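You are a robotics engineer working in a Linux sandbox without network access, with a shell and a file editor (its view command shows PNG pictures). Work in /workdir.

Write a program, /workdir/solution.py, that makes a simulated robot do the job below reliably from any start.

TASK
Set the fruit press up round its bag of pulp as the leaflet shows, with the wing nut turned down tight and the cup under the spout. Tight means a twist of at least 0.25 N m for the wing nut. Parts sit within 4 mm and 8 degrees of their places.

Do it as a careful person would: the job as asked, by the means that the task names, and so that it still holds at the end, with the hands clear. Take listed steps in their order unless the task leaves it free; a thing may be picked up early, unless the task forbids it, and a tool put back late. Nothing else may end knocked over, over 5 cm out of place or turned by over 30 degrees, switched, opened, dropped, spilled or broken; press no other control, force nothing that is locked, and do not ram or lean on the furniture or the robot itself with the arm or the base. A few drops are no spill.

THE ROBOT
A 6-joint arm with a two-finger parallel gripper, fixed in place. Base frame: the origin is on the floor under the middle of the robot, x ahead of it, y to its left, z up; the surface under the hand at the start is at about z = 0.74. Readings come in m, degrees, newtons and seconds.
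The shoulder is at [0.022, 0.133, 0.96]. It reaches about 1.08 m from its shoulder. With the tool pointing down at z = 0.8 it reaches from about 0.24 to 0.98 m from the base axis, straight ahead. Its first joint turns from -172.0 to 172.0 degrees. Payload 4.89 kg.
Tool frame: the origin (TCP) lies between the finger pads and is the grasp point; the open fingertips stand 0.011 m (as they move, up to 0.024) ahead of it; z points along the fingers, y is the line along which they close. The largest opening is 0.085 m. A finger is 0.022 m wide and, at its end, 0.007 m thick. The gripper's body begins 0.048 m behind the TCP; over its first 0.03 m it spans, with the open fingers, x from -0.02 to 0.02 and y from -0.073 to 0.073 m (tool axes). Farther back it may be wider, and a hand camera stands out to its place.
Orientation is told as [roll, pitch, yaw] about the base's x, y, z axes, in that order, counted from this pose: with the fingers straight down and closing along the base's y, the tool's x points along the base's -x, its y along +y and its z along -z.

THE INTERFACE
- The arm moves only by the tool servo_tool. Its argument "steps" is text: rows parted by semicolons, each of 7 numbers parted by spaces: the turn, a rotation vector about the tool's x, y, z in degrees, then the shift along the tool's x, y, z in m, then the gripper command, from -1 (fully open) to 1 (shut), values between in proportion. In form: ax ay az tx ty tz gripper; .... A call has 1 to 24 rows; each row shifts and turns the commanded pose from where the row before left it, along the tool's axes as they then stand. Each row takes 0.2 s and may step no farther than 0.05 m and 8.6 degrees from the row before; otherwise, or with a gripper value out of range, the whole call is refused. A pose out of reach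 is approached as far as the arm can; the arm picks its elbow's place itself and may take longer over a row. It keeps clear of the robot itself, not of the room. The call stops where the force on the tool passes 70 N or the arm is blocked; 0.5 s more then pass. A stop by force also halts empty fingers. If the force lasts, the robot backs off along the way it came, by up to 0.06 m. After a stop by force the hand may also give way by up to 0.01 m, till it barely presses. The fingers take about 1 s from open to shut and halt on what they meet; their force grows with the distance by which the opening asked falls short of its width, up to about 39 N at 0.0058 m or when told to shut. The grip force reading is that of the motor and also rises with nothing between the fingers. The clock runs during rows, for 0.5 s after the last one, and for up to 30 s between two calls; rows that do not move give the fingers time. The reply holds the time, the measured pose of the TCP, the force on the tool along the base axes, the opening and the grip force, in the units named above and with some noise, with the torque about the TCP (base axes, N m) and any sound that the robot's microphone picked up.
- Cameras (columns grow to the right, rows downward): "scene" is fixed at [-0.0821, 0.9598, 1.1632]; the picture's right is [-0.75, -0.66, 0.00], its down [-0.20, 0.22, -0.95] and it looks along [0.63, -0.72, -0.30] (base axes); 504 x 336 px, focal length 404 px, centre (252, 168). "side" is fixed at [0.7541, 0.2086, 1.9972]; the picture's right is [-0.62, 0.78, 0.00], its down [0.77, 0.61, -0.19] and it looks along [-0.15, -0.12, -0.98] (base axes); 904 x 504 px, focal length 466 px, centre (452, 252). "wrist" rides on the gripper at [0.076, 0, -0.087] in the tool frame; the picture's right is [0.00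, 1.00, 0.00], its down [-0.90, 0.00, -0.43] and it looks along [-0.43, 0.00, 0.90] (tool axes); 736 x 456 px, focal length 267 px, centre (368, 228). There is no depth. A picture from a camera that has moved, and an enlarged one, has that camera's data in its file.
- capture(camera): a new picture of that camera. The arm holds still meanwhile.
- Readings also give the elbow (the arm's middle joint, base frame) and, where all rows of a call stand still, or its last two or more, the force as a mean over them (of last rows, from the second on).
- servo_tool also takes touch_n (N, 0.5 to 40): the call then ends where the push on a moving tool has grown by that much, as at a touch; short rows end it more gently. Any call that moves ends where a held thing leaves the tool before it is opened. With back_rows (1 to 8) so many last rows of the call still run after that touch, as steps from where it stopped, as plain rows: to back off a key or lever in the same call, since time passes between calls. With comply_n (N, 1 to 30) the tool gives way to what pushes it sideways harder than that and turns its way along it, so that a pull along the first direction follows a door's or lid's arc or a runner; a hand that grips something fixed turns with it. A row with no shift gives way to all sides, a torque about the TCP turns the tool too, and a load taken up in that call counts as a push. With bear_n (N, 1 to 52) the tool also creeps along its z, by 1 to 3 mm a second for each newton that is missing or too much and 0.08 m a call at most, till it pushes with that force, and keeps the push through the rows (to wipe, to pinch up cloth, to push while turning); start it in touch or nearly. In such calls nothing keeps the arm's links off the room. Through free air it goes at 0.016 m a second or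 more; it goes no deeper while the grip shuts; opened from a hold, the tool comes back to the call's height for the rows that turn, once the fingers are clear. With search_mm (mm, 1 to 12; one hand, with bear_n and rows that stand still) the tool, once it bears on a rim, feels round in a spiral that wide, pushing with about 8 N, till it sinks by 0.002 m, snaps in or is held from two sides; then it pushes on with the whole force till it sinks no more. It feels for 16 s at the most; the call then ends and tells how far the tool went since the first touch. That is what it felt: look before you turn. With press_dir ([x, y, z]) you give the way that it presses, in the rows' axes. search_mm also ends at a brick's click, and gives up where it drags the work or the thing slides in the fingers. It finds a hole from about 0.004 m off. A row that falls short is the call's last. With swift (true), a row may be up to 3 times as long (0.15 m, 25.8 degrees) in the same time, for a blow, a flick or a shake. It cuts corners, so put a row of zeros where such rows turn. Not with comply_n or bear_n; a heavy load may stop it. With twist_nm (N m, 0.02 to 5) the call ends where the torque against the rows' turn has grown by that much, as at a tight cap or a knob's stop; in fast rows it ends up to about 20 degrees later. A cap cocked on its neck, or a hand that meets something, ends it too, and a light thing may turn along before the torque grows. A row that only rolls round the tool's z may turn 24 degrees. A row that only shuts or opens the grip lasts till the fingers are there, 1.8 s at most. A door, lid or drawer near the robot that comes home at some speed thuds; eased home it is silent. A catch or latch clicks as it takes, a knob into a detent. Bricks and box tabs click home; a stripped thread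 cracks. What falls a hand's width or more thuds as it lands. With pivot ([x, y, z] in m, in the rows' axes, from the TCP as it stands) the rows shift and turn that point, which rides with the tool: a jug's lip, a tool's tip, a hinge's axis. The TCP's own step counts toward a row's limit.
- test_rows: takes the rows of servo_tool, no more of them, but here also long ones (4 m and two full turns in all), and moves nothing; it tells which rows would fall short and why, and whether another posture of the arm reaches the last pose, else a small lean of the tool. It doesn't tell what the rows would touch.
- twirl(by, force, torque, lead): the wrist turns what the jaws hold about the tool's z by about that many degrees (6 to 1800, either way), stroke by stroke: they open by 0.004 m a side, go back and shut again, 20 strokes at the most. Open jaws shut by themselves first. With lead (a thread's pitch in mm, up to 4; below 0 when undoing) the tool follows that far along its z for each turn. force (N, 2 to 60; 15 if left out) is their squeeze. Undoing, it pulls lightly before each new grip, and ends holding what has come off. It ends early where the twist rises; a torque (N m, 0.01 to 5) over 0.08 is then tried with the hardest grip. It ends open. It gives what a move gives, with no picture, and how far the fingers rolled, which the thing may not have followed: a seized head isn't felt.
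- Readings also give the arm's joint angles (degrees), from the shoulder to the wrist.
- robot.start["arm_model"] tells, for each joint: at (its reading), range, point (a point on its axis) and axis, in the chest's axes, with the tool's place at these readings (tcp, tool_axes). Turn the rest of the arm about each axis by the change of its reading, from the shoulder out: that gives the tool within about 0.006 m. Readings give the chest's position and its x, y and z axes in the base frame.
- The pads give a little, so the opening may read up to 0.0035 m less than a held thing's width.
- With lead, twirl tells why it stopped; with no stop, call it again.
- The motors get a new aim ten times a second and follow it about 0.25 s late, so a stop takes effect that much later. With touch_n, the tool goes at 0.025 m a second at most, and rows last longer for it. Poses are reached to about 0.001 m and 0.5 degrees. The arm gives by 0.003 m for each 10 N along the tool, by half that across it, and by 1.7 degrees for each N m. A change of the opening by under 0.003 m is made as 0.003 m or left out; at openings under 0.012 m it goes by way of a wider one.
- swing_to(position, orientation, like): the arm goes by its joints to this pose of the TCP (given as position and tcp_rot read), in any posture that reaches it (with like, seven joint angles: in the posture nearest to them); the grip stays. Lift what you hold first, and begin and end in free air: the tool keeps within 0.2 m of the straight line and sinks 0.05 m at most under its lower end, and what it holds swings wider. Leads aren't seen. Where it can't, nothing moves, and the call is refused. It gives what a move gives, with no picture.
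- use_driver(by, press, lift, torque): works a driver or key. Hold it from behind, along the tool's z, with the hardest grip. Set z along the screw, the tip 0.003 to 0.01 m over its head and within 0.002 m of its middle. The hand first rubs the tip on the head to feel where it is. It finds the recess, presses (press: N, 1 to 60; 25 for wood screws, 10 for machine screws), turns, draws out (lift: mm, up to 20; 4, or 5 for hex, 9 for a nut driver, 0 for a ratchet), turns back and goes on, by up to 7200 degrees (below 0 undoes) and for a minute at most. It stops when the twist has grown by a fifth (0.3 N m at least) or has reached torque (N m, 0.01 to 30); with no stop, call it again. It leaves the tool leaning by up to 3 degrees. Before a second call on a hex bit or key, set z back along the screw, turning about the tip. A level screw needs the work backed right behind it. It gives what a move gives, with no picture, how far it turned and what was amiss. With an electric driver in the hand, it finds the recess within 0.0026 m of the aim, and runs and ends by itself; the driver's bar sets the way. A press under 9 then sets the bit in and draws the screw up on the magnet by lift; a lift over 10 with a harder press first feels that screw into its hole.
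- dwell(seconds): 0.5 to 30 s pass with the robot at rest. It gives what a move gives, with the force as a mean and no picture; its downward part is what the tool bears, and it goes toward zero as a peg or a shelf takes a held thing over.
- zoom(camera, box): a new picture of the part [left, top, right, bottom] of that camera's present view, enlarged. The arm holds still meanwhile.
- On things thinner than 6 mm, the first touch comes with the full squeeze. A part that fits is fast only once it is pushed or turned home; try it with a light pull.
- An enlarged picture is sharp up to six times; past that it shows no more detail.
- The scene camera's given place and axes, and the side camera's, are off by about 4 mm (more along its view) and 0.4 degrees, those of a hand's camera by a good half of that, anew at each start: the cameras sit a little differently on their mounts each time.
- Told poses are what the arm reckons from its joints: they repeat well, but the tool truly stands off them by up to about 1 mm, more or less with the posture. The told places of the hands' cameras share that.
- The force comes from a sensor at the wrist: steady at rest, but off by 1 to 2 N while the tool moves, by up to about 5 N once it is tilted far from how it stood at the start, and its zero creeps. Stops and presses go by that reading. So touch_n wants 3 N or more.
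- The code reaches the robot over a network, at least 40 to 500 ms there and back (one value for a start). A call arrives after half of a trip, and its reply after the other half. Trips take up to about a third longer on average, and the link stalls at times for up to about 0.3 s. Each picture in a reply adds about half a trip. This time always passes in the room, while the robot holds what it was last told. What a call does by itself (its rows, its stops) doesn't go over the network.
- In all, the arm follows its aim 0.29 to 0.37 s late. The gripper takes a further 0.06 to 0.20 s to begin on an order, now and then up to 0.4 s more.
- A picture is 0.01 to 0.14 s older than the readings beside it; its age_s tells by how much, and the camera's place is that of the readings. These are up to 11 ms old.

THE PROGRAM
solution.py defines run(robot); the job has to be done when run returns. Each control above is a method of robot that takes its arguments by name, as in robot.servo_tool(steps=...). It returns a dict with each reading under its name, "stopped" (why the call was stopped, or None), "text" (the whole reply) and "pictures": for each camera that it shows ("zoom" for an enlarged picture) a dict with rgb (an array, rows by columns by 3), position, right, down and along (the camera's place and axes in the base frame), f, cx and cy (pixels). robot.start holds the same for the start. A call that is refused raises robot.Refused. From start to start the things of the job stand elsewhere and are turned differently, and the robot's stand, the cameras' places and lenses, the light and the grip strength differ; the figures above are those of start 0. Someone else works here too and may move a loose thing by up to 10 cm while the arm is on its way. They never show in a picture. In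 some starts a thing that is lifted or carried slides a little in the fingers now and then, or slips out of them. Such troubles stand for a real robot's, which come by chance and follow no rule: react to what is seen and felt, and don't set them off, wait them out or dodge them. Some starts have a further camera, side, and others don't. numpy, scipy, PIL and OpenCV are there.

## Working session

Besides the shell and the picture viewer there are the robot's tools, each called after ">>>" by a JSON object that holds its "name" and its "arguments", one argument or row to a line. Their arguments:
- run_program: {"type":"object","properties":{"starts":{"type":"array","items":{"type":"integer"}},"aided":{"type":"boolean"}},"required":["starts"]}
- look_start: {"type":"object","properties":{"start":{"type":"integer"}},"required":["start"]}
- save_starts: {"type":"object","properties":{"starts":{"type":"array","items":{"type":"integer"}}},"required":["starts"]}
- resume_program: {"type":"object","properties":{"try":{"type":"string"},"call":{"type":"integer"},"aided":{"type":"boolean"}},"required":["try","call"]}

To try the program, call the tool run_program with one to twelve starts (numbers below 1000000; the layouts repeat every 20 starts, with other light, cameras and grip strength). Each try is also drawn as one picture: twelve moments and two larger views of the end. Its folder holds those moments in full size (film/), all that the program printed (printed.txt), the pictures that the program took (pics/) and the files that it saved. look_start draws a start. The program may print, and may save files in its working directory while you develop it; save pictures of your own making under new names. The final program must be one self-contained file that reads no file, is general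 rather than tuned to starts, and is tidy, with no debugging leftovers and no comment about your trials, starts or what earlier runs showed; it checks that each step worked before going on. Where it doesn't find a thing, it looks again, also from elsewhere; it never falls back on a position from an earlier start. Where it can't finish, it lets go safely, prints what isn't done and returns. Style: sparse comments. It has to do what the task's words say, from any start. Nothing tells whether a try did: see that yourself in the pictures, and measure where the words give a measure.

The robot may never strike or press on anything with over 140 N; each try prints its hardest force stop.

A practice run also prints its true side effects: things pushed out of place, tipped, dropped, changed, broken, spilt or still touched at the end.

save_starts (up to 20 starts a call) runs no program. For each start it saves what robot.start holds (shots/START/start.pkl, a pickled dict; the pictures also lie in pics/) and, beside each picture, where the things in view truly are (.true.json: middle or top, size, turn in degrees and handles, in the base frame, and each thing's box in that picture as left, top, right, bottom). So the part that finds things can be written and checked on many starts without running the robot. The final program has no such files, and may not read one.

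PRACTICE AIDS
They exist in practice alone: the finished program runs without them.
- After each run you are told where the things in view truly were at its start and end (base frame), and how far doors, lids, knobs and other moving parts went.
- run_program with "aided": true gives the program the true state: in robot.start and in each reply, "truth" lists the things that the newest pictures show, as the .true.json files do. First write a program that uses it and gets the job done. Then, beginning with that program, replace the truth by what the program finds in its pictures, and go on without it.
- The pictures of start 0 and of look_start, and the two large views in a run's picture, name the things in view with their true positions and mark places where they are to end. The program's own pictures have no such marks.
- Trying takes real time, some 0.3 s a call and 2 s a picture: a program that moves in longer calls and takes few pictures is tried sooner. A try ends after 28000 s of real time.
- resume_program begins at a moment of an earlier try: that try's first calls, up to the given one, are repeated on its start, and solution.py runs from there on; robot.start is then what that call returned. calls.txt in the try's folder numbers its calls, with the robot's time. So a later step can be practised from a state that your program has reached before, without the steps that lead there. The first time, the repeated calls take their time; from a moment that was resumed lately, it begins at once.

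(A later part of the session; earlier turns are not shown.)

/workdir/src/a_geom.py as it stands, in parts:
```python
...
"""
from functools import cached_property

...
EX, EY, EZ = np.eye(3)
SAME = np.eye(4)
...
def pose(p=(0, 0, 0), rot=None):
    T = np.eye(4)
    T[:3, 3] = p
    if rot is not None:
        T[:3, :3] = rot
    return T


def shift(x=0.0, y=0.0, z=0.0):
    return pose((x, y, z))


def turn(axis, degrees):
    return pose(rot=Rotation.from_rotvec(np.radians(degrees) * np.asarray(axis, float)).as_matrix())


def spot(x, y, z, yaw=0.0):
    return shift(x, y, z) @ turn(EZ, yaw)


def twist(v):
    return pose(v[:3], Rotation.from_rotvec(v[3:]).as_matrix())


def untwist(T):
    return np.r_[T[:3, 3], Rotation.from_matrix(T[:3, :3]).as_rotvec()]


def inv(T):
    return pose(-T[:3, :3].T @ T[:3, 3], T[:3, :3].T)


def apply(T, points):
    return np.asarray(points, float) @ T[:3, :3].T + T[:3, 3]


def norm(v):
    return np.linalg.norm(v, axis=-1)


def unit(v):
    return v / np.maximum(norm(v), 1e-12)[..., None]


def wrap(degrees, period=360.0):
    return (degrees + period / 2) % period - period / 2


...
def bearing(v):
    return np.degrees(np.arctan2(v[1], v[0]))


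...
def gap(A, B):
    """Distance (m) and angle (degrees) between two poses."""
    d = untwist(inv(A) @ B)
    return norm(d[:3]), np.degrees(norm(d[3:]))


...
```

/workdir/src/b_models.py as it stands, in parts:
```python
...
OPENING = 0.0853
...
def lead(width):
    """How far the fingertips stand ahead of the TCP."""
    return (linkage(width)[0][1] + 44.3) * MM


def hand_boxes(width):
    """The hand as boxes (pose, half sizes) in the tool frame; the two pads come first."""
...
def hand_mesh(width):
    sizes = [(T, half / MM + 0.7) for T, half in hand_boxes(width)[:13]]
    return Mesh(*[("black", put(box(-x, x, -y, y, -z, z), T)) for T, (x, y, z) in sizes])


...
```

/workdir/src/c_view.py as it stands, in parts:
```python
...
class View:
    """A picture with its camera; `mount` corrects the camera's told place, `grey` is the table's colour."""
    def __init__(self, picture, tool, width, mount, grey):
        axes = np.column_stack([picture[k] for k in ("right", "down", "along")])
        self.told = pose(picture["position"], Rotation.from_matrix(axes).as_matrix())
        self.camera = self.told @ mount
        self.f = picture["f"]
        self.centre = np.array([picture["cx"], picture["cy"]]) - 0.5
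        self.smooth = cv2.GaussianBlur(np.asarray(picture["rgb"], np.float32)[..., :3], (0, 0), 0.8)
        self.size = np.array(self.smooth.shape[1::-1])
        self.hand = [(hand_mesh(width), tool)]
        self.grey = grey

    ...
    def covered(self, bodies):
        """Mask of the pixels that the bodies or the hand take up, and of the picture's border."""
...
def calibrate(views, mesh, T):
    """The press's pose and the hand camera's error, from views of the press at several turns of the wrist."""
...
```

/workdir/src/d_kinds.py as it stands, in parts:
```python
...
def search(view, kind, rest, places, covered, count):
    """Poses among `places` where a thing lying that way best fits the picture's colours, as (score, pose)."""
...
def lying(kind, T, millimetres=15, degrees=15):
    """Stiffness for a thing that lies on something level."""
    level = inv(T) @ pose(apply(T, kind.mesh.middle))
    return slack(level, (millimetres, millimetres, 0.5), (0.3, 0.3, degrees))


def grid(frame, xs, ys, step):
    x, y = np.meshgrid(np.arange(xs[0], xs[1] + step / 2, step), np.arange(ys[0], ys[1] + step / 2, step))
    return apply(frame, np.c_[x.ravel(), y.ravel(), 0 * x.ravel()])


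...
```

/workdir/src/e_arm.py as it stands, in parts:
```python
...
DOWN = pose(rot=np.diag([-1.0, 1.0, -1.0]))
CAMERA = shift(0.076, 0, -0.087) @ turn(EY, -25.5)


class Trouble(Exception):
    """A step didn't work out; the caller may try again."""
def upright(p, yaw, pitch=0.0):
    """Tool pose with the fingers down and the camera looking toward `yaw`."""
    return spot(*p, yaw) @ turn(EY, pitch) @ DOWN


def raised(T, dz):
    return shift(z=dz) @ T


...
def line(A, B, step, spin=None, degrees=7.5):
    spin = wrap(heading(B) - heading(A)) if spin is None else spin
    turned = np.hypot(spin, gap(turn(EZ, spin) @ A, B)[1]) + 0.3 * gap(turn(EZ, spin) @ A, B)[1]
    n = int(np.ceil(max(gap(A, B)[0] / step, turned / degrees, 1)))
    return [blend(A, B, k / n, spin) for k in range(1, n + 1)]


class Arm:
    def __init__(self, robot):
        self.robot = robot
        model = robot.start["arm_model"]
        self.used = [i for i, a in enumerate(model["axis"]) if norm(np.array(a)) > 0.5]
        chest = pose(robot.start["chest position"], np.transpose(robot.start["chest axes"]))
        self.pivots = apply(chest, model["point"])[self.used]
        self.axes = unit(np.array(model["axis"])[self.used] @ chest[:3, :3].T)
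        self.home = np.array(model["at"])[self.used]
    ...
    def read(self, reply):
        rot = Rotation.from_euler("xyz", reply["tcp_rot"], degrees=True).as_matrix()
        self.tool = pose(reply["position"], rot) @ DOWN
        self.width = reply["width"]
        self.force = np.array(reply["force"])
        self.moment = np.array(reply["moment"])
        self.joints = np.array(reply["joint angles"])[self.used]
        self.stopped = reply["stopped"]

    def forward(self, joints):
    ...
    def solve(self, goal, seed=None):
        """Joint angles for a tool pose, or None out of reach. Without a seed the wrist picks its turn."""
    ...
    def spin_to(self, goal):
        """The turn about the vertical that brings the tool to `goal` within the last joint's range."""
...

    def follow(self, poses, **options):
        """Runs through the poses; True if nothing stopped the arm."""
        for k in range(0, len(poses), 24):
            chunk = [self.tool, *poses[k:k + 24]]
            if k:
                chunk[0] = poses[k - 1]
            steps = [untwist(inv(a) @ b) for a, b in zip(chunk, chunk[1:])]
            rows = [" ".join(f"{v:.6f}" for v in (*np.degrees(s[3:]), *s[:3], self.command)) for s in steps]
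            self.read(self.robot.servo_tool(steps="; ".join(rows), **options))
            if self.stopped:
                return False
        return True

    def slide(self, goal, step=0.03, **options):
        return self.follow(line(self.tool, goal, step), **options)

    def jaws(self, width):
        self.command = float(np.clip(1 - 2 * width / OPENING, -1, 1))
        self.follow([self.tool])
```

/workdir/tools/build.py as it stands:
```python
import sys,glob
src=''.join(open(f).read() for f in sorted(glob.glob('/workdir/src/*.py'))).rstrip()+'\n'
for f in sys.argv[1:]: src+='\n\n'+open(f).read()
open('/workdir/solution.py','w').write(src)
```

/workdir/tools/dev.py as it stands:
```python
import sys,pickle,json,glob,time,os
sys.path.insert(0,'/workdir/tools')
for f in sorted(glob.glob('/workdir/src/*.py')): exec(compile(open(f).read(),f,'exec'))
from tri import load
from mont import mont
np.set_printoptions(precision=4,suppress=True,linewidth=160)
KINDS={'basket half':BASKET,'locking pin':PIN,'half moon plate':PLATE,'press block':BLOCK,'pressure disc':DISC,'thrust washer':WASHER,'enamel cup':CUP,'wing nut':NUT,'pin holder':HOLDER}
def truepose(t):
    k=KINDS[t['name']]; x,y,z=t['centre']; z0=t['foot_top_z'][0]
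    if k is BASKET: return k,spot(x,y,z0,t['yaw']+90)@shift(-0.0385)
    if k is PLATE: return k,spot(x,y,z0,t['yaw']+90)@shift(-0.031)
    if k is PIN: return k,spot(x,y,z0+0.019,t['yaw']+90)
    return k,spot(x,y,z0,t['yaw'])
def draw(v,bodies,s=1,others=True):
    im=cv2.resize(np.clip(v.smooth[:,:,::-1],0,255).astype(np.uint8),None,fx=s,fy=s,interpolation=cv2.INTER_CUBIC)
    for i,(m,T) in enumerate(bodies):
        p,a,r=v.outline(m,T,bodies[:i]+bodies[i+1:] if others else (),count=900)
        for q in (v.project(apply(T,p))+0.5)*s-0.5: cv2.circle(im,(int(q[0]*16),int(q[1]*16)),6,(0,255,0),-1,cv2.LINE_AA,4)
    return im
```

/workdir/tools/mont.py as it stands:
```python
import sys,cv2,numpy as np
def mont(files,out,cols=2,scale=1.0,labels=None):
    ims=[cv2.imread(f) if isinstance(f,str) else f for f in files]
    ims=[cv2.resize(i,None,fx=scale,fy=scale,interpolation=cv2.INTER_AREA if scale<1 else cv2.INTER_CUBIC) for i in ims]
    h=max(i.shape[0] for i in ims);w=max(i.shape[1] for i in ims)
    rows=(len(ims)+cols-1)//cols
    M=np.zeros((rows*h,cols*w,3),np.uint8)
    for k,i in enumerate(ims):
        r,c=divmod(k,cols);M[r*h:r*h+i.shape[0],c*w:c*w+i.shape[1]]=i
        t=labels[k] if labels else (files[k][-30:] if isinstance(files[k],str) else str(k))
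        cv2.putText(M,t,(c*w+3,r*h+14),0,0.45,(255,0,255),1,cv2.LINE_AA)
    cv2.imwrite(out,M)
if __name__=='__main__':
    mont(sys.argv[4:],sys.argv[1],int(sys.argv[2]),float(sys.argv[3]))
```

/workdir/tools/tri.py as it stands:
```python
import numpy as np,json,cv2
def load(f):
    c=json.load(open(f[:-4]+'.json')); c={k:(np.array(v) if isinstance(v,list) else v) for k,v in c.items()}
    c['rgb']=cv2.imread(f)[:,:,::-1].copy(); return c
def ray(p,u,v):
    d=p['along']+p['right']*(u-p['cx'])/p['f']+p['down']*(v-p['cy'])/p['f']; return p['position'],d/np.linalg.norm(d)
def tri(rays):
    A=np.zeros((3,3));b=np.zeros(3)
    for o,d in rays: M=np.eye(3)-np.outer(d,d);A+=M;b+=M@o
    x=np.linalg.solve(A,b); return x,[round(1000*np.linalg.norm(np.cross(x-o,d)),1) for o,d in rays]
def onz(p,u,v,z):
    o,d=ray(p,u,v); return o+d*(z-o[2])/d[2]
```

View /workdir/v/m.png

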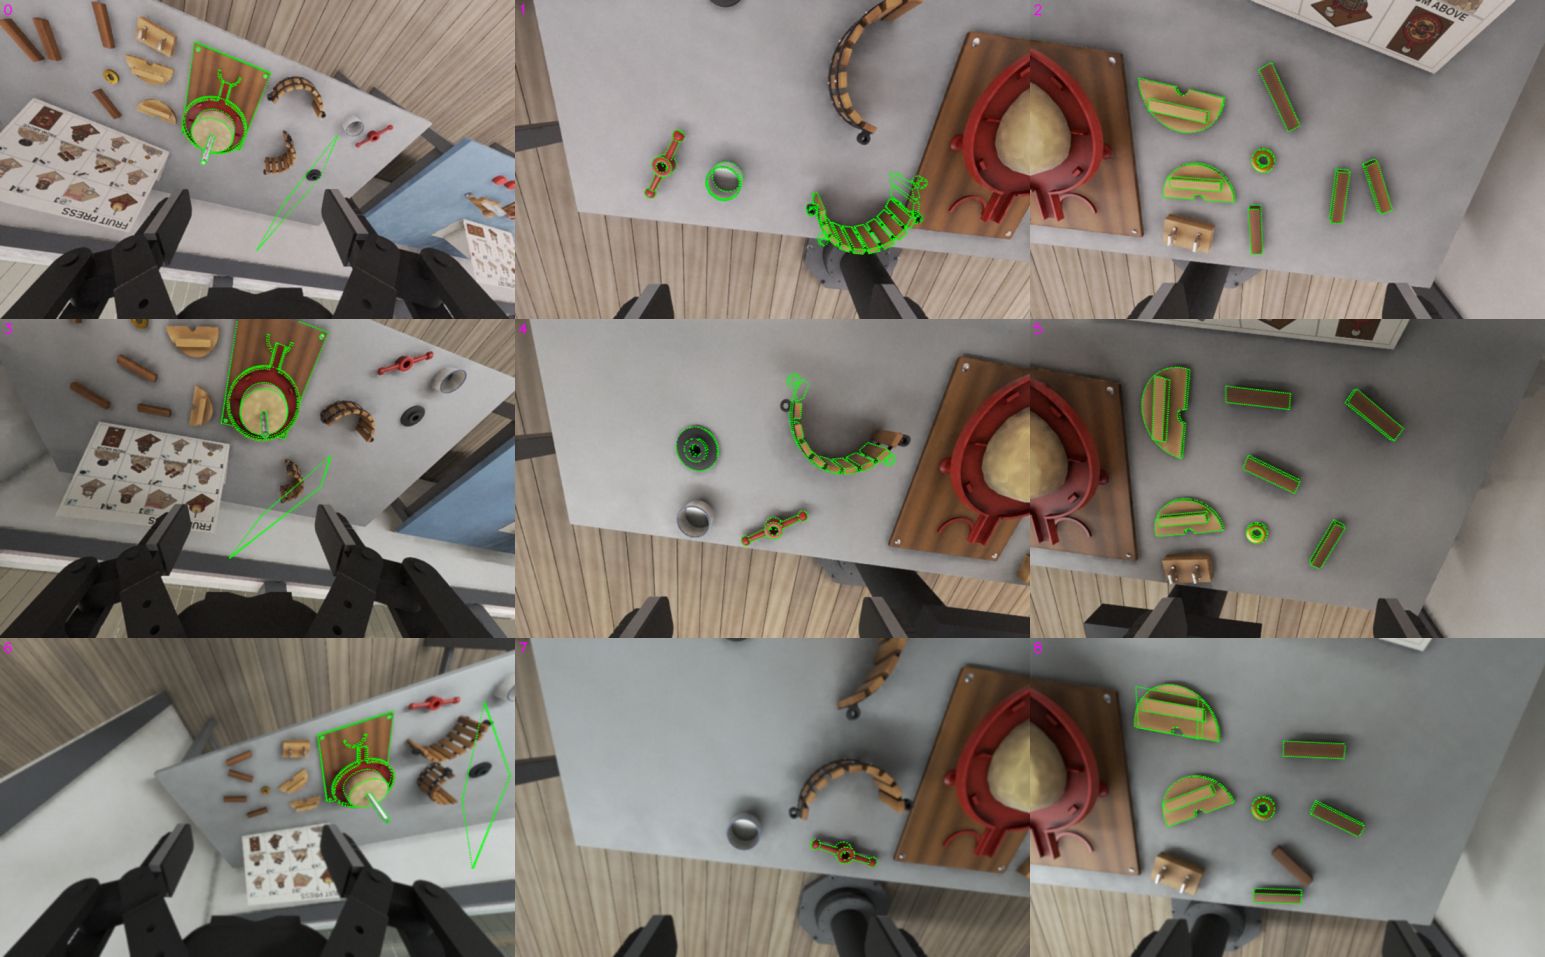

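```bash
cd /workdir && python3 - <<'E'
s=open('src/e_arm.py').read()
s=s.replace('CAMERA = shift(0.076, 0, -0.087) @ turn(EY, -25.5)\n','')
s=s.replace('''class Arm:''','''def arc(A, B, step, spin):
    """Like a line, but swinging round the base."""
    poses = line(A, B, step, spin)
    r0, r1, b0 = norm(A[:2, 3]), norm(B[:2, 3]), bearing(A[:2, 3])
    swing = wrap(bearing(B[:2, 3]) - b0)
    for k, T in enumerate(poses, 1):
        s = k / len(poses)
        T[:2, 3] = turn(EZ, b0 + s * swing)[:2, 0] * (r0 + s * (r1 - r0))
    return poses


def rows(poses, command):
    steps = [untwist(inv(a) @ b) for a, b in zip(poses, poses[1:])]
    return "; ".join(" ".join(f"{v:.6f}" for v in (*np.degrees(s[3:]), *s[:3], command)) for s in steps)


class Arm:''')
a=s.index('    def follow(')
s=s[:a]+'''    def follow(self, poses, **options):
        """Runs through the poses; True if nothing stopped the arm."""
        for k in range(0, len(poses), 24):
            chunk = [self.tool if k == 0 else poses[k - 1], *poses[k:k + 24]]
            self.read(self.robot.servo_tool(steps=rows(chunk, self.command), **options))
            if self.stopped:
                return False
        return True

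    def allows(self, poses):
        """Whether the robot itself finds the way free."""
        marks = np.unique(np.linspace(0, len(poses) - 1, 24).astype(int))
        reply = self.robot.test_rows(steps=rows([self.tool] + [poses[k] for k in marks], self.command))
        return "row" not in str(reply.get("would fall short"))

    def slide(self, goal, step=0.02, **options):
        return self.follow(line(self.tool, goal, step) + [goal], **options)

    def jaws(self, width):
        self.command = float(np.clip(1 - 2 * width / OPENING, -1, 1))
        self.follow([self.tool])


'''
open('src/e_arm.py','w').write(s)
E
cat > src/f_room.py <<'E'
# ---------------------------------------------------------------- clearances

TABLE = 0.74


class Thing:
    def __init__(self, kind, T):
        self.kind, self.pose = kind, T
        self.step = None

    @property
    def body(self):
        return self.kind.mesh, self.pose

    @property
    def middle(self):
        return apply(self.pose, self.kind.mesh.middle)


@lru_cache(64)
def hand_shape(width):
    boxes = hand_boxes(width)
    signs = np.array([(x, y, z) for x in (1, -1) for y in (1, -1) for z in (1, -1)])
    return [(inv(T), half, apply(T, signs * half)) for T, half in boxes]


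def hand_gap(points, width, far=0.03):
    """Least distance from the hand to points given in the tool frame."""
    points = points[(np.abs(points - (0.02, 0, -0.1)) < np.array([0.085, 0.08, 0.145]) + far).all(1)]
    least = far
    for into, half, corners in hand_shape(round(width, 3)):
        near = points[((points > corners.min(0) - least) & (points < corners.max(0) + least)).all(1)]
        if len(near):
            out = np.abs(apply(into, near)) - half
            least = min(least, (norm(np.maximum(out, 0)) + np.minimum(out.max(1), 0)).min())
    return least


def hand_corners(tool, width):
    return apply(tool, np.vstack([corners for _, _, corners in hand_shape(round(width, 3))]))


class Room:
    """The things on the table as points, and the bounds (normal, level) that the arm keeps within."""

    def __init__(self, things, bounds):
        self.points = np.vstack([np.zeros((1, 3))] + [apply(t.pose, t.kind.cloud) for t in things])
        self.tree = cKDTree(self.points, balanced_tree=False)
        self.bounds = bounds

    def inward(self, points):
        return min([np.inf] + [level - (points @ normal).max() for normal, level in self.bounds])

    def hand(self, tool, width, far=0.03):
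        return min(hand_gap(apply(inv(tool), self.points), width, far), self.inward(hand_corners(tool, width)))

    def load(self, points, far=0.03):
        return min(far, self.tree.query(points, distance_upper_bound=far)[0].min())

    def links(self, links):
        gaps = []
        for a, b, radius in links:
            points = np.linspace(a, b, 2 + int(norm(b - a) / 0.025))
            gaps += [self.load(points, 0.1) - radius, points[:, 2].min() - radius - TABLE, self.inward(points) - radius]
        return min(gaps)


E
sed -i 's/^from functools import cached_property/from functools import cached_property, lru_cache/' src/a_geom.py
cat > src/g_robot.py <<'E'
# ---------------------------------------------------------------- moving and looking

class Worker:
    """The arm with its camera and what it knows of the table."""

    def __init__(self, robot):
        self.robot, self.arm = robot, Arm(robot)
        self.mount, self.grey = SAME, np.full(3, 5.0)
        first = View(robot.start["pictures"]["wrist"], self.arm.tool, self.arm.width, self.mount, self.grey)
        self.lens, self.f, self.centre, self.size = inv(self.arm.tool) @ first.told, first.f, first.centre, first.size
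        self.things, self.bounds = [], []
        self.press = self.held = self.grip = None

    def others(self, *skip):
        return [t for t in self.things if t not in skip]

    def bodies(self, *skip):
        return [t.body for t in self.others(*skip)]

    def look(self, points=None):
        """A picture, enlarged on the points if there are any."""
        if points is None:
            picture = self.robot.capture(camera="wrist")["pictures"]["wrist"]
        else:
            q = apply(inv(self.arm.tool @ self.lens), points)
            pixels = np.clip(self.f * q[:, :2] / np.maximum(q[:, 2:], 0.01) + self.centre, 0, self.size)
            half = self.size / 2 * np.clip(((np.ptp(pixels, axis=0) + 24) / self.size).max(), 0.25, 1)
            middle = np.clip((pixels.min(0) + pixels.max(0)) / 2, half, self.size - half)
            box = [int(round(v)) for v in (*middle - half, *middle + half)]
            picture = self.robot.zoom(camera="wrist", box=box)["pictures"]["zoom"]
        if self.held:
            self.held.pose = self.arm.tool @ self.grip
        return View(picture, self.arm.tool, self.arm.width, self.mount, self.grey)

    def lowest(self, tool):
        points = hand_corners(tool, self.arm.width)
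        if self.held:
            points = np.vstack([points, apply(tool @ self.grip, self.held.kind.mesh.points)])
        return points[:, 2].min()

    def is_free(self, poses, room, joints, margin):
        for T in poses:
            joints = self.arm.solve(T, joints)
            if joints is None or room.links(self.arm.links(joints)) < 0.005:
                return False
            if room.hand(T, self.arm.width) < margin:
                return False
            if self.held and room.load(apply(T @ self.grip, self.held.kind.cloud[::3])) < margin:
                return False
        return True

    def route(self, goal):
        """A way up, across and down to the goal, or None."""
        start, room = self.arm.tool, Room(self.others(self.held), self.bounds)
        spin = self.arm.spin_to(goal)
        step = 0.03 if self.held else 0.04
        short = gap(start, goal)[0] < 0.12
        for level in [0.0, 0.04] * short + [0.11, 0.15, 0.185, 0.22, 0.26, 0.29]:
            a, b = (raised(T, max(0, TABLE + level - self.lowest(T))) for T in (start, goal))
            if self.is_free(arc(a, b, 0.015, spin), room, self.arm.solve(a, self.arm.joints), 0.011):
                path = line(start, a, step) + [a] + arc(a, b, step, spin) + [b] + line(b, goal, 0.02) + [goal]
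                if self.arm.allows(path):
                    return path
        return None

    def move(self, path, **options):
        if not self.arm.follow(path, **options):
            raise Trouble(f"the arm stopped: {self.arm.stopped}")

    def travel(self, goal):
        path = self.route(goal)
        if path is None:
            raise Trouble("there is no free way")
        self.move(path)

    def go_see(self, point, distance, yaw, lean):
        """Brings the camera to look at a point from about that side; False if it can't."""
        room = Room(self.things, self.bounds)
        options = [(y, s, d) for y in range(-180, 180, 30) for s in (0, 12, 25, 35, 45) for d in (1, 0.85, 1.15)]
        options.sort(key=lambda o: abs(o[0]) / 30 + abs(o[1] - lean) / 12 + abs(o[2] - 1) * 5)
        for turned, slant, factor in options:
            eye = apply(spot(*point, yaw + turned) @ turn(EY, -slant), (0, 0, distance * factor))
            goal = upright(eye, yaw + turned, 8.5 - slant) @ pose(-self.lens[:3, 3])
            joints = self.arm.solve(goal)
            if joints is not None and norm(goal[:2, 3]) > 0.28 and self.is_free([goal], room, joints, 0.025):
                path = self.route(goal)
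                if path:
                    self.move(path)
                    return True
        return False


E
cat > tools/x_survey.py <<'E'
import pickle
def run(robot):
    w=Worker(robot); arm=w.arm; out=[]
    look0=w.look; pics=[]
    V0=View.__init__
    def init(self,p,t,wd,m,g): V0(self,p,t,wd,m,g); self.raw=(p,t,wd)
    View.__init__=init
    def snap(tag,pts=None):
        v=w.look(pts); out.append((tag,*v.raw)); return v
    b=bearing(arm.tool[:3,3])*0.7
    w.go_see(apply(turn(EZ,b),(0.62,0,TABLE)),0.66,b,25)
    v=snap('lookout')
    c=search(v,PRESS,PRESS.rests[0],grid(shift(z=TABLE),(-.2,1.1),(-1,1),.012),v.covered([]),3)
    P=max((fit(v,PRESS.mesh,T,lying(PRESS,T),[],0.02) for s,T in c),key=lambda x:x[1])[0]
    w.things.append(Thing(PRESS,P)); back=bearing(-P[:3,0])
    w.go_see(apply(P,(-0.2,0,0.1)),0.6,back,35); snap('back')
    vs=[]
    for k in (0,-115,115):
        w.travel(upright(apply(P,(0.02,0,0.33)),bearing(P[:3,3])+k)); vs.append(snap('press',apply(P,PRESS.mesh.points)))
    P,w.mount=calibrate(vs,PRESS.mesh,P)
    for y in (0.37,-0.37):
        pts=grid(P,(-.24,.2),(y-.27,y+.27),.05)
        for yaw in (back,bearing(P[:3,1]*y)):
            ok=w.go_see(apply(P,(-0.01,y,0)),0.52,yaw,25); snap('side',np.vstack([pts,pts+0.09*EZ]))
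    truth=robot.capture(camera='scene').get('truth')
    pickle.dump(dict(views=out,press=P,mount=w.mount,truth=truth),open('dump.pkl','wb'))
E
python3 tools/build.py tools/x_survey.py
```

```text
(no output)
```

>>> {"name": "run_program", "arguments": {
  "starts": [9,12,5,4,26,18],
  "aided": true
}}

```text
start 9: the program crashed; ended at 0 s after 0 calls; force stops 0; side effects: none; picture: runs/008_start9/film.png
truly, at the start (base frame, m): basket half middle [0.728, 0.338, 0.784], turned 12.0 degrees; locking pin middle [0.296, -0.081, 0.769], turned -79.0 degrees; half moon plate middle [0.558, -0.02, 0.753], turned -6.0 degrees; basket half middle [0.45, 0.41, 0.784], turned 84.0 degrees; locking pin middle [0.287, -0.037, 0.769], turned -79.0 degrees; half moon plate middle [0.393, -0.052, 0.753], turned -76.0 degrees; press block middle [0.492, -0.194, 0.75], turned 74.0 degrees; press block middle [0.597, -0.16, 0.75], turned 94.0 degrees; press block middle [0.381, -0.312, 0.75], turned -16.0 degrees; press block middle [0.602, -0.335, 0.75], turned -115.0 degrees; pressure disc middle [0.406, 0.619, 0.749], turned -146.0 degrees; thrust washer middle [0.382, -0.181, 0.744], turned -166.0 degrees; enamel cup middle [0.295, 0.614, 0.761], turned 67.0 degrees; wing nut middle [0.294, 0.478, 0.753], turned -57.0 degrees
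truly, at the end (base frame, m): basket half middle [0.728, 0.338, 0.784], turned 12.0 degrees; locking pin middle [0.296, -0.081, 0.769], turned -79.0 degrees; half moon plate middle [0.558, -0.02, 0.753], turned -6.0 degrees; basket half middle [0.45, 0.41, 0.784], turned 84.0 degrees; locking pin middle [0.287, -0.037, 0.769], turned -79.0 degrees; half moon plate middle [0.393, -0.052, 0.753], turned -76.0 degrees; press block middle [0.492, -0.194, 0.75], turned 74.0 degrees; press block middle [0.597, -0.16, 0.75], turned 94.0 degrees; press block middle [0.381, -0.312, 0.75], turned -16.0 degrees; press block middle [0.602, -0.335, 0.75], turned -115.0 degrees; pressure disc middle [0.406, 0.619, 0.749], turned -146.0 degrees; thrust washer middle [0.382, -0.181, 0.744], turned -166.0 degrees; enamel cup middle [0.295, 0.614, 0.761], turned 67.0 degrees; wing nut middle [0.294, 0.478, 0.753], turned -57.0 degrees
Traceback (most recent call last):
  File "solution.py", line 887, in run
    w.go_see(apply(turn(EZ,b),(0.62,0,TABLE)),0.66,b,25)
    ~~~~~~~~^^^^^^^^^^^^^^^^^^^^^^^^^^^^^^^^^^^^^^^^^^^^
  File "solution.py", line 870, in go_see
    path = self.route(goal)
  File "solution.py", line 842, in route
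    for level in [0.0, 0.04] * short + [0.11, 0.15, 0.185, 0.22, 0.26, 0.29]:
                 ~~~~~~~~~~~~^~~~~~~
TypeError: can't multiply sequence by non-int of type 'numpy.bool'

start 12: the program crashed; ended at 0 s after 0 calls; force stops 0; side effects: none; picture: runs/008_start12/film.png
truly, at the start (base frame, m): basket half middle [0.894, 0.359, 0.784], turned -161.0 degrees; locking pin middle [0.598, -0.103, 0.769], turned -108.0 degrees; half moon plate middle [0.869, -0.093, 0.753], turned -92.0 degrees; basket half middle [0.713, 0.337, 0.784], turned -78.0 degrees; locking pin middle [0.611, -0.061, 0.769], turned -108.0 degrees; half moon plate middle [0.748, -0.11, 0.753], turned -63.0 degrees; press block middle [0.578, -0.271, 0.75], turned 95.0 degrees; press block middle [0.742, -0.356, 0.75], turned 72.0 degrees; press block middle [0.646, -0.293, 0.75], turned 52.0 degrees; press block middle [0.844, -0.298, 0.75], turned 95.0 degrees; pressure disc middle [0.907, 0.525, 0.749], turned 159.0 degrees; thrust washer middle [0.744, -0.23, 0.744], turned -39.0 degrees; enamel cup middle [0.615, 0.488, 0.761], turned 31.0 degrees; wing nut middle [0.594, 0.305, 0.753], turned -101.0 degrees
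truly, at the end (base frame, m): basket half middle [0.894, 0.359, 0.784], turned -161.0 degrees; locking pin middle [0.598, -0.103, 0.769], turned -108.0 degrees; half moon plate middle [0.869, -0.093, 0.753], turned -92.0 degrees; basket half middle [0.713, 0.337, 0.784], turned -78.0 degrees; locking pin middle [0.611, -0.061, 0.769], turned -108.0 degrees; half moon plate middle [0.748, -0.11, 0.753], turned -63.0 degrees; press block middle [0.578, -0.271, 0.75], turned 95.0 degrees; press block middle [0.742, -0.356, 0.75], turned 72.0 degrees; press block middle [0.646, -0.293, 0.75], turned 52.0 degrees; press block middle [0.844, -0.298, 0.75], turned 95.0 degrees; pressure disc middle [0.907, 0.525, 0.749], turned 159.0 degrees; thrust washer middle [0.744, -0.23, 0.744], turned -39.0 degrees; enamel cup middle [0.615, 0.488, 0.761], turned 31.0 degrees; wing nut middle [0.594, 0.305, 0.753], turned -101.0 degrees
Traceback (most recent call last):
  File "solution.py", line 887, in run
    w.go_see(apply(turn(EZ,b),(0.62,0,TABLE)),0.66,b,25)
    ~~~~~~~~^^^^^^^^^^^^^^^^^^^^^^^^^^^^^^^^^^^^^^^^^^^^
  File "solution.py", line 870, in go_see
    path = self.route(goal)
  File "solution.py", line 842, in route
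    for level in [0.0, 0.04] * short + [0.11, 0.15, 0.185, 0.22, 0.26, 0.29]:
                 ~~~~~~~~~~~~^~~~~~~
TypeError: can't multiply sequence by non-int of type 'numpy.bool'

start 5: the program crashed; ended at 0 s after 0 calls; force stops 0; side effects: none; picture: runs/008_start5/film.png
truly, at the start (base frame, m): basket half middle [0.687, -0.532, 0.784], turned -30.0 degrees; locking pin middle [0.098, -0.528, 0.769], turned -134.0 degrees; half moon plate middle [0.255, -0.691, 0.753], turned 138.0 degrees; basket half middle [0.637, -0.221, 0.784], turned -125.0 degrees; locking pin middle [0.129, -0.496, 0.769], turned -134.0 degrees; half moon plate middle [0.166, -0.593, 0.753], turned -134.0 degrees; press block middle [0.046, -0.603, 0.75], turned 133.0 degrees; press block middle [-0.022, -0.701, 0.75], turned -29.0 degrees; press block middle [0.11, -0.726, 0.75], turned -152.0 degrees; press block middle [0.055, -0.836, 0.75], turned -150.0 degrees; pressure disc middle [0.606, -0.086, 0.749], turned -36.0 degrees; thrust washer middle [-0.066, -0.761, 0.744], turned -15.0 degrees; enamel cup middle [0.443, -0.187, 0.761], turned 110.0 degrees; wing nut middle [0.338, -0.27, 0.753], turned -147.0 degrees
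truly, at the end (base frame, m): basket half middle [0.687, -0.532, 0.784], turned -30.0 degrees; locking pin middle [0.098, -0.528, 0.769], turned -134.0 degrees; half moon plate middle [0.255, -0.691, 0.753], turned 138.0 degrees; basket half middle [0.637, -0.221, 0.784], turned -125.0 degrees; locking pin middle [0.129, -0.496, 0.769], turned -134.0 degrees; half moon plate middle [0.166, -0.593, 0.753], turned -134.0 degrees; press block middle [0.046, -0.603, 0.75], turned 133.0 degrees; press block middle [-0.022, -0.701, 0.75], turned -29.0 degrees; press block middle [0.11, -0.726, 0.75], turned -152.0 degrees; press block middle [0.055, -0.836, 0.75], turned -150.0 degrees; pressure disc middle [0.606, -0.086, 0.749], turned -36.0 degrees; thrust washer middle [-0.066, -0.761, 0.744], turned -15.0 degrees; enamel cup middle [0.443, -0.187, 0.761], turned 110.0 degrees; wing nut middle [0.338, -0.27, 0.753], turned -147.0 degrees
Traceback (most recent call last):
  File "solution.py", line 887, in run
    w.go_see(apply(turn(EZ,b),(0.62,0,TABLE)),0.66,b,25)
    ~~~~~~~~^^^^^^^^^^^^^^^^^^^^^^^^^^^^^^^^^^^^^^^^^^^^
  File "solution.py", line 870, in go_see
    path = self.route(goal)
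  File "solution.py", line 842, in route
    for level in [0.0, 0.04] * short + [0.11, 0.15, 0.185, 0.22, 0.26, 0.29]:
                 ~~~~~~~~~~~~^~~~~~~
TypeError: can't multiply sequence by non-int of type 'numpy.bool'

start 4: the program crashed; ended at 0 s after 0 calls; force stops 0; side effects: none; picture: runs/008_start4/film.png
truly, at the start (base frame, m): basket half middle [0.832, 0.42, 0.784], turned 158.0 degrees; locking pin middle [0.567, -0.047, 0.769], turned -60.0 degrees; half moon plate middle [0.769, -0.045, 0.753], turned -15.0 degrees; basket half middle [0.664, 0.385, 0.784], turned -102.0 degrees; locking pin middle [0.545, -0.009, 0.769], turned -60.0 degrees; half moon plate middle [0.651, -0.065, 0.753], turned -90.0 degrees; press block middle [0.802, -0.212, 0.75], turned -84.0 degrees; press block middle [0.681, -0.197, 0.75], turned 23.0 degrees; press block middle [0.555, -0.226, 0.75], turned -84.0 degrees; press block middle [0.682, -0.282, 0.75], turned -141.0 degrees; pressure disc middle [0.646, 0.572, 0.749], turned -174.0 degrees; thrust washer middle [0.511, 0.064, 0.744], turned -69.0 degrees; enamel cup middle [0.546, 0.562, 0.761], turned -87.0 degrees; wing nut middle [0.536, 0.353, 0.753], turned -108.0 degrees; pin holder middle [0.556, -0.028, 0.752], turned -60.0 degrees
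truly, at the end (base frame, m): basket half middle [0.832, 0.42, 0.784], turned 158.0 degrees; locking pin middle [0.567, -0.047, 0.769], turned -60.0 degrees; half moon plate middle [0.769, -0.045, 0.753], turned -15.0 degrees; basket half middle [0.664, 0.385, 0.784], turned -102.0 degrees; locking pin middle [0.545, -0.009, 0.769], turned -60.0 degrees; half moon plate middle [0.651, -0.065, 0.753], turned -90.0 degrees; press block middle [0.802, -0.212, 0.75], turned -84.0 degrees; press block middle [0.681, -0.197, 0.75], turned 23.0 degrees; press block middle [0.555, -0.226, 0.75], turned -84.0 degrees; press block middle [0.682, -0.282, 0.75], turned -141.0 degrees; pressure disc middle [0.646, 0.572, 0.749], turned -174.0 degrees; thrust washer middle [0.511, 0.064, 0.744], turned -69.0 degrees; enamel cup middle [0.546, 0.562, 0.761], turned -87.0 degrees; wing nut middle [0.536, 0.353, 0.753], turned -108.0 degrees; pin holder middle [0.556, -0.028, 0.752], turned -60.0 degrees
Traceback (most recent call last):
  File "solution.py", line 887, in run
    w.go_see(apply(turn(EZ,b),(0.62,0,TABLE)),0.66,b,25)
    ~~~~~~~~^^^^^^^^^^^^^^^^^^^^^^^^^^^^^^^^^^^^^^^^^^^^
  File "solution.py", line 870, in go_see
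    path = self.route(goal)
  File "solution.py", line 842, in route
    for level in [0.0, 0.04] * short + [0.11, 0.15, 0.185, 0.22, 0.26, 0.29]:
                 ~~~~~~~~~~~~^~~~~~~
TypeError: can't multiply sequence by non-int of type 'numpy.bool'

start 26: the program crashed; ended at 0 s after 0 calls; force stops 0; side effects: none; picture: runs/008_start26/film.png
truly, at the start (base frame, m): basket half middle [0.677, 0.28, 0.784], turned 8.0 degrees; locking pin middle [0.454, -0.157, 0.769], turned -87.0 degrees; half moon plate middle [0.661, -0.2, 0.753], turned -80.0 degrees; basket half middle [0.521, 0.242, 0.784], turned 92.0 degrees; locking pin middle [0.451, -0.113, 0.769], turned -87.0 degrees; half moon plate middle [0.553, -0.173, 0.753], turned -89.0 degrees; press block middle [0.441, -0.257, 0.75], turned -22.0 degrees; press block middle [0.474, -0.389, 0.75], turned 97.0 degrees; press block middle [0.552, -0.336, 0.75], turned -25.0 degrees; press block middle [0.671, -0.398, 0.75], turned 173.0 degrees; pressure disc middle [0.619, 0.442, 0.749], turned -1.0 degrees; thrust washer middle [0.557, -0.417, 0.744], turned -99.0 degrees; enamel cup middle [0.486, 0.504, 0.761], turned -135.0 degrees; wing nut middle [0.434, 0.296, 0.753], turned -80.0 degrees; pin holder middle [0.452, -0.135, 0.752], turned -87.0 degrees
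truly, at the end (base frame, m): basket half middle [0.677, 0.28, 0.784], turned 8.0 degrees; locking pin middle [0.454, -0.157, 0.769], turned -87.0 degrees; half moon plate middle [0.661, -0.2, 0.753], turned -80.0 degrees; basket half middle [0.521, 0.242, 0.784], turned 92.0 degrees; locking pin middle [0.451, -0.113, 0.769], turned -87.0 degrees; half moon plate middle [0.553, -0.173, 0.753], turned -89.0 degrees; press block middle [0.441, -0.257, 0.75], turned -22.0 degrees; press block middle [0.474, -0.389, 0.75], turned 97.0 degrees; press block middle [0.552, -0.336, 0.75], turned -25.0 degrees; press block middle [0.671, -0.398, 0.75], turned 173.0 degrees; pressure disc middle [0.619, 0.442, 0.749], turned -1.0 degrees; thrust washer middle [0.557, -0.417, 0.744], turned -99.0 degrees; enamel cup middle [0.486, 0.504, 0.761], turned -135.0 degrees; wing nut middle [0.434, 0.296, 0.753], turned -80.0 degrees; pin holder middle [0.452, -0.135, 0.752], turned -87.0 degrees
Traceback (most recent call last):
  File "solution.py", line 887, in run
    w.go_see(apply(turn(EZ,b),(0.62,0,TABLE)),0.66,b,25)
    ~~~~~~~~^^^^^^^^^^^^^^^^^^^^^^^^^^^^^^^^^^^^^^^^^^^^
  File "solution.py", line 870, in go_see
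    path = self.route(goal)
  File "solution.py", line 842, in route
    for level in [0.0, 0.04] * short + [0.11, 0.15, 0.185, 0.22, 0.26, 0.29]:
                 ~~~~~~~~~~~~^~~~~~~
TypeError: can't multiply sequence by non-int of type 'numpy.bool'

start 18: the program crashed; ended at 0 s after 0 calls; force stops 0; side effects: none; picture: runs/008_start18/film.png
truly, at the start (base frame, m): basket half middle [0.519, 0.719, 0.784], turned 137.0 degrees; locking pin middle [0.383, 0.327, 0.769], turned -42.0 degrees; half moon plate middle [0.603, 0.484, 0.753], turned 142.0 degrees; basket half middle [0.154, 0.723, 0.784], turned -48.0 degrees; locking pin middle [0.35, 0.357, 0.769], turned -42.0 degrees; half moon plate middle [0.488, 0.405, 0.753], turned -38.0 degrees; press block middle [0.68, 0.24, 0.75], turned 52.0 degrees; press block middle [0.625, 0.302, 0.75], turned -81.0 degrees; press block middle [0.696, 0.385, 0.75], turned -19.0 degrees; press block middle [0.546, 0.145, 0.75], turned 84.0 degrees; pressure disc middle [0.048, 0.828, 0.749], turned -32.0 degrees; thrust washer middle [0.509, 0.266, 0.744], turned 166.0 degrees; enamel cup middle [0.252, 0.834, 0.761], turned -6.0 degrees; wing nut middle [0.114, 0.608, 0.753], turned -53.0 degrees
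truly, at the end (base frame, m): basket half middle [0.519, 0.719, 0.784], turned 137.0 degrees; locking pin middle [0.383, 0.327, 0.769], turned -42.0 degrees; half moon plate middle [0.603, 0.484, 0.753], turned 142.0 degrees; basket half middle [0.154, 0.723, 0.784], turned -48.0 degrees; locking pin middle [0.35, 0.357, 0.769], turned -42.0 degrees; half moon plate middle [0.488, 0.405, 0.753], turned -38.0 degrees; press block middle [0.68, 0.24, 0.75], turned 52.0 degrees; press block middle [0.625, 0.302, 0.75], turned -81.0 degrees; press block middle [0.696, 0.385, 0.75], turned -19.0 degrees; press block middle [0.546, 0.145, 0.75], turned 84.0 degrees; pressure disc middle [0.048, 0.828, 0.749], turned -32.0 degrees; thrust washer middle [0.509, 0.266, 0.744], turned 166.0 degrees; enamel cup middle [0.252, 0.834, 0.761], turned -6.0 degrees; wing nut middle [0.114, 0.608, 0.753], turned -53.0 degrees
Traceback (most recent call last):
  File "solution.py", line 887, in run
    w.go_see(apply(turn(EZ,b),(0.62,0,TABLE)),0.66,b,25)
    ~~~~~~~~^^^^^^^^^^^^^^^^^^^^^^^^^^^^^^^^^^^^^^^^^^^^
  File "solution.py", line 870, in go_see
    path = self.route(goal)
  File "solution.py", line 842, in route
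    for level in [0.0, 0.04] * short + [0.11, 0.15, 0.185, 0.22, 0.26, 0.29]:
                 ~~~~~~~~~~~~^~~~~~~
TypeError: can't multiply sequence by non-int of type 'numpy.bool'
```

```bash
cd /workdir && sed -i 's/        short = gap(start, goal)\[0\] < 0.12/        hops = [0.0, 0.04] if gap(start, goal)[0] < 0.12 else []/; s/for level in \[0.0, 0.04\] \* short + /for level in hops + /' src/g_robot.py
cat > tools/layouts.py <<'E'
# true part poses and a picture-based press pose for the saved starts -> layouts.pkl
exec(open('/workdir/tools/dev.py').read())
out={}
for k in range(20):
    s=pickle.load(open(f'shots/{k}/start.pkl','rb')); seen={}
    for kk in (k,k+20):
      for f in glob.glob(f'shots/{kk}/pics/*true.json'):
        for t in json.load(open(f))['things']: seen[(t['name'],tuple(np.round(t['centre'],2)))]=t
    parts=[truepose(t) for t in seen.values() if t['name'] in KINDS]
    v=View(s['pictures']['scene'],shift(z=9),0.085,SAME,5.0)
    c=search(v,PRESS,PRESS.rests[0],grid(shift(z=.74),(0,1),(-.8,.8),.012),v.covered([]),4)
    P,e=max((fit(v,PRESS.mesh,T,lying(PRESS,T),[],0.02) for _,T in c),key=lambda x:x[1])
    P=spot(P[0,3],P[1,3],.74,bearing(P[:3,0]))
    pins=[T for kk,T in parts if kk is PIN]
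    parts=[p for p in parts if p[0] is not HOLDER]+[(HOLDER,spot(*(pins[0]+pins[1])[:2,3]/2,.74,bearing(pins[0][:3,1])))]
    leaf=[t for t in seen.values() if t['name'] not in KINDS]
    L=apply(inv(P),[apply(T,kk.mesh.middle) for kk,T in parts])
    print(k,len(parts),P[:2,3].round(2),round(bearing(P[:3,0])),round(e,2),L.min(0)[:2].round(2),L.max(0)[:2].round(2),[(t['name'][:4],apply(inv(P),t['centre'])[:2].round(2).tolist(),round(wrap(t['yaw']-bearing(P[:3,0])))) for t in leaf[:1]])
    out[k]=dict(press=P,parts=[(kk.name,T) for kk,T in parts])
pickle.dump(out,open('tools/layouts.pkl','wb'))
E
python3 tools/layouts.py
cat > tools/mock.py <<'E'
# kinematic stand-in for the robot with a flat renderer: catches plain mistakes and tests planning offline
COL=dict(red=(150,35,35),wood=(125,85,55),pale=(190,150,95),brass=(170,135,45),pulp=(195,175,125),black=(45,45,45),blue=(70,80,130),white=(190,190,190),steel=(215,215,220),paper=(190,190,188),print=(110,70,50))
class Mock:
    class Refused(Exception): pass
    def __init__(s,k):
        lay=pickle.load(open('/workdir/tools/layouts.pkl','rb'))[k%20]; st=pickle.load(open(f'/workdir/shots/{k}/start.pkl','rb'))
        by={x.name:x for x in KINDS.values()}; s.P=lay['press']
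        s.things=[Thing(PRESS,s.P),Thing(LEAFLET,s.P@spot(-.23,.36,0,-10))]+[Thing(by[n],T) for n,T in lay['parts']]
        s.start=st; s.arm=Arm(s); s.tool=s.arm.forward(s.arm.joints)[0]; s.q=s.arm.joints; s.w=.0853; s.held=None; s.t=0; s.calls=0; s.pics=0; s.hook=None; s.worst=(1,'')
        s.lens=pose((0.076,0,-0.087),(turn(EY,-25.5)@turn(EZ,90))[:3,:3]); s.nut=0
        s.start={**st,**s.reply(None),'pictures':{'wrist':s.shot()}}
    def reply(s,stop):
        j=np.zeros(7); j[s.arm.used]=s.q
        return {'position':s.tool[:3,3].copy(),'tcp_rot':Rotation.from_matrix((s.tool@DOWN)[:3,:3]).as_euler('xyz',degrees=True),'width':s.w,'force':[0,0,0],'moment':[0,0,0],'joint angles':j,'stopped':stop,'clock':s.t,'grip_force':0,'text':''}
    def shot(s,box=(0,0,736,456)):
        s.pics+=1; C=s.tool@s.lens; z=min(736/(box[2]-box[0]),456/(box[3]-box[1])); W,H=int((box[2]-box[0])*z),int((box[3]-box[1])*z); f=266.6*z; c=(np.array([368,228])-box[:2])*z
        im=np.full((H,W,3),150,np.float32); zb=np.zeros((H,W),np.float32)
        for m,T in [t.body for t in s.things]+[(hand_mesh(s.w),s.tool)]:
            Q=apply(inv(C)@T,m.points)[m.faces]; ok=(np.linalg.det(Q)<-1e-13)&(Q[:,:,2].min(1)>.005); Q=Q[ok]
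            px=f*Q[:,:,:2]/Q[:,:,2:]+c-.5; lo=np.clip(np.ceil(px.min(1)),0,[W,H]).astype(int); hi=np.clip(np.floor(px.max(1))+1,0,[W,H]).astype(int)
            sh=0.72+0.28*(m.normals[ok]@T[:3,:3].T)@unit(np.array([.3,.4,1])); M=np.linalg.inv(Q); mat=m.material[ok]
            for i in np.flatnonzero((hi>lo).all(1)):
                x=((np.arange(lo[i,0],hi[i,0])+.5-c[0])/f)[None,:,None]; y=((np.arange(lo[i,1],hi[i,1])+.5-c[1])/f)[:,None,None]
                b=x*M[i,0]+y*M[i,1]+M[i,2]; d=b.sum(2); sl=np.s_[lo[i,1]:hi[i,1],lo[i,0]:hi[i,0]]; k=(b.min(2)>=0)&(d>zb[sl])
                zb[sl][k]=d[k]; im[sl][k]=np.array(COL[mat[i]])*sh[i]
        return dict(rgb=im.astype(np.uint8),position=C[:3,3],right=C[:3,0],down=C[:3,1],along=C[:3,2],f=f,cx=c[0],cy=c[1])
    def capture(s,camera): return {'pictures':{'wrist':s.shot()},'stopped':None}
    def zoom(s,camera,box): return {'pictures':{'zoom':s.shot(np.array(box))},'stopped':None}
    def test_rows(s,steps): return {'would fall short':'none','stopped':None}
    def floor(s,t,T):
        z=apply(T,t.kind.mesh.points)[:,2].min()-.74
        for st in globals().get('STEPS',[]):
            G=s.P@st.target
            if st.kind is t.kind and norm((apply(T,t.kind.mesh.middle)-apply(G,t.kind.mesh.middle))[:2])<.005:
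                return apply(T,t.kind.mesh.middle)[2]-apply(G,t.kind.mesh.middle)[2]-(max(0,.018-s.nut/360*.004) if t.kind is NUT else 0)
        return z
    def servo_tool(s,steps,touch_n=None,twist_nm=None,**kw):
        s.calls+=1; R=np.array([[float(x) for x in r.split()] for r in steps.split(';')]); s.t+=.5
        if len(R)>24 or norm(R[:,3:6]).max()>.05 or any(norm(r[:3])>(24 if norm(r[:2])<1e-3 else 8.6) for r in R): raise s.Refused(str(R))
        for r in R:
            s.t+=.2; T=s.tool@twist(np.r_[r[3:6],np.radians(r[:3])]); q=s.arm.solve(T,s.q)
            if q is None: return s.reply('falls short')
            stop=None
            if s.held:
                if s.held.kind is NUT and s.floor(s.held,T@s.grip)<.002 and T[2,3]>.9:
                    s.nut+=r[2]
                    if s.nut>4.5*360 and r[2]>0 and twist_nm: s.tool,s.q=T,q; s.held.pose=T@s.grip; return {**s.reply('twist'),'moment':[0,0,twist_nm]}
                under=-s.floor(s.held,T@s.grip)
                if under>0 and T[2,3]<s.tool[2,3]: T=raised(T,under); stop='touch' if touch_n else None
                s.held.pose=T@s.grip
            s.tool,s.q=T,q; want=(1-r[6])/2*.0853
            if s.held and want>s.w+.001: s.held=None
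            if not s.held:
                if want<s.w-.001:
                    for t in s.things[2:]:
                        p=apply(inv(T)@t.pose,t.kind.cloud); p=p[(abs(p[:,0])<.011)&(abs(p[:,1])<s.w/2)&(abs(p[:,2]-lead(want)+.019)<.019)]
                        if len(p)>2 and np.ptp(p[:,1])>want:
                            want=np.ptp(p[:,1]); s.held=t; s.grip=shift(y=-(p[:,1].max()+p[:,1].min())/2)@inv(T)@t.pose; t.pose=T@s.grip; break
                s.w=want
            for t in s.things:
                if t is not s.held and norm(t.middle-T[:3,3])<.45:
                    g=hand_gap(apply(inv(T)@t.pose,t.kind.cloud),s.w,.002)
                    if g<s.worst[0]: s.worst=(round(g,4),t.kind.name,s.calls)
            if s.hook: stop=s.hook(s) or stop
            if stop: return s.reply(stop)
        return s.reply(None)
    def dwell(s,seconds): return s.reply(None)
E
cat > /tmp/e.py <<'E'
exec(open('/workdir/tools/dev.py').read()); exec(open('/workdir/tools/mock.py').read()); exec(open('/workdir/tools/x_survey.py').read())
os.chdir('/tmp'); t0=time.time(); m=Mock(9); run(m); print(m.t,m.calls,m.pics,time.time()-t0)
d=pickle.load(open('dump.pkl','rb')); print(untwist(inv(m.P)@d['press']),untwist(d['mount']))
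E
python3 /tmp/e.py && python3 tools/build.py tools/x_survey.py
```

```text
0 15 [0.63 0.1 ] -180 0.78 [-0.12 -0.53] [0.18 0.52] []
1 15 [0.62 0.06] 179 0.78 [-0.08 -0.52] [0.22 0.51] []
2 15 [0.73 0.07] 180 0.79 [-0.18 -0.45] [0.19 0.5 ] []
3 15 [0.78 0.  ] -179 0.81 [-0.1  -0.48] [0.2  0.49] []
4 15 [0.72 0.15] -179 0.75 [-0.11 -0.43] [0.21 0.43] []
5 15 [ 0.37 -0.51] 135 0.79 [-0.24 -0.47] [0.2  0.49] []
6 15 [0.63 0.06] -180 0.75 [-0.05 -0.45] [0.2  0.47] []
7 15 [0.66 0.14] -178 0.7 [-0.12 -0.45] [0.19 0.49] []
8 15 [0.73 0.1 ] 180 0.8 [-0.09 -0.43] [0.19 0.46] []
9 15 [0.48 0.15] 180 0.79 [-0.25 -0.47] [0.19 0.49] [('leaf', [-0.29, 0.27], 94)]
10 15 [0.68 0.05] -179 0.75 [-0.22 -0.51] [0.17 0.48] []
11 15 [0.73 0.05] -180 0.81 [-0.15 -0.53] [0.22 0.51] []
12 15 [0.79 0.11] 180 0.81 [-0.12 -0.42] [0.21 0.46] []
13 15 [ 0.45 -0.44] 135 0.81 [-0.21 -0.46] [0.19 0.48] []
14 15 [0.74 0.11] -180 0.81 [-0.14 -0.52] [0.2 0.5] []
15 15 [ 0.44 -0.58] 146 0.62 [-0.19 -0.45] [0.28 0.49] []
16 15 [ 0.68 -0.14] 179 0.78 [-0.15 -0.49] [0.18 0.49] []
17 15 [0.64 0.05] -180 0.8 [-0.09 -0.46] [0.21 0.5 ] []
18 15 [0.37 0.58] -29 0.63 [-0.4 -0.3] [0.44 0.19] []
19 15 [0.68 0.05] 180 0.78 [-0.14 -0.52] [0.19 0.46] []
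38.20000000000001 10 11 2.1645772457122803
[ 0.     -0.     -0.0001  0.     -0.0001 -0.0002] [ 0.     -0.0001 -0.     -0.0001 -0.     -0.    ]
```

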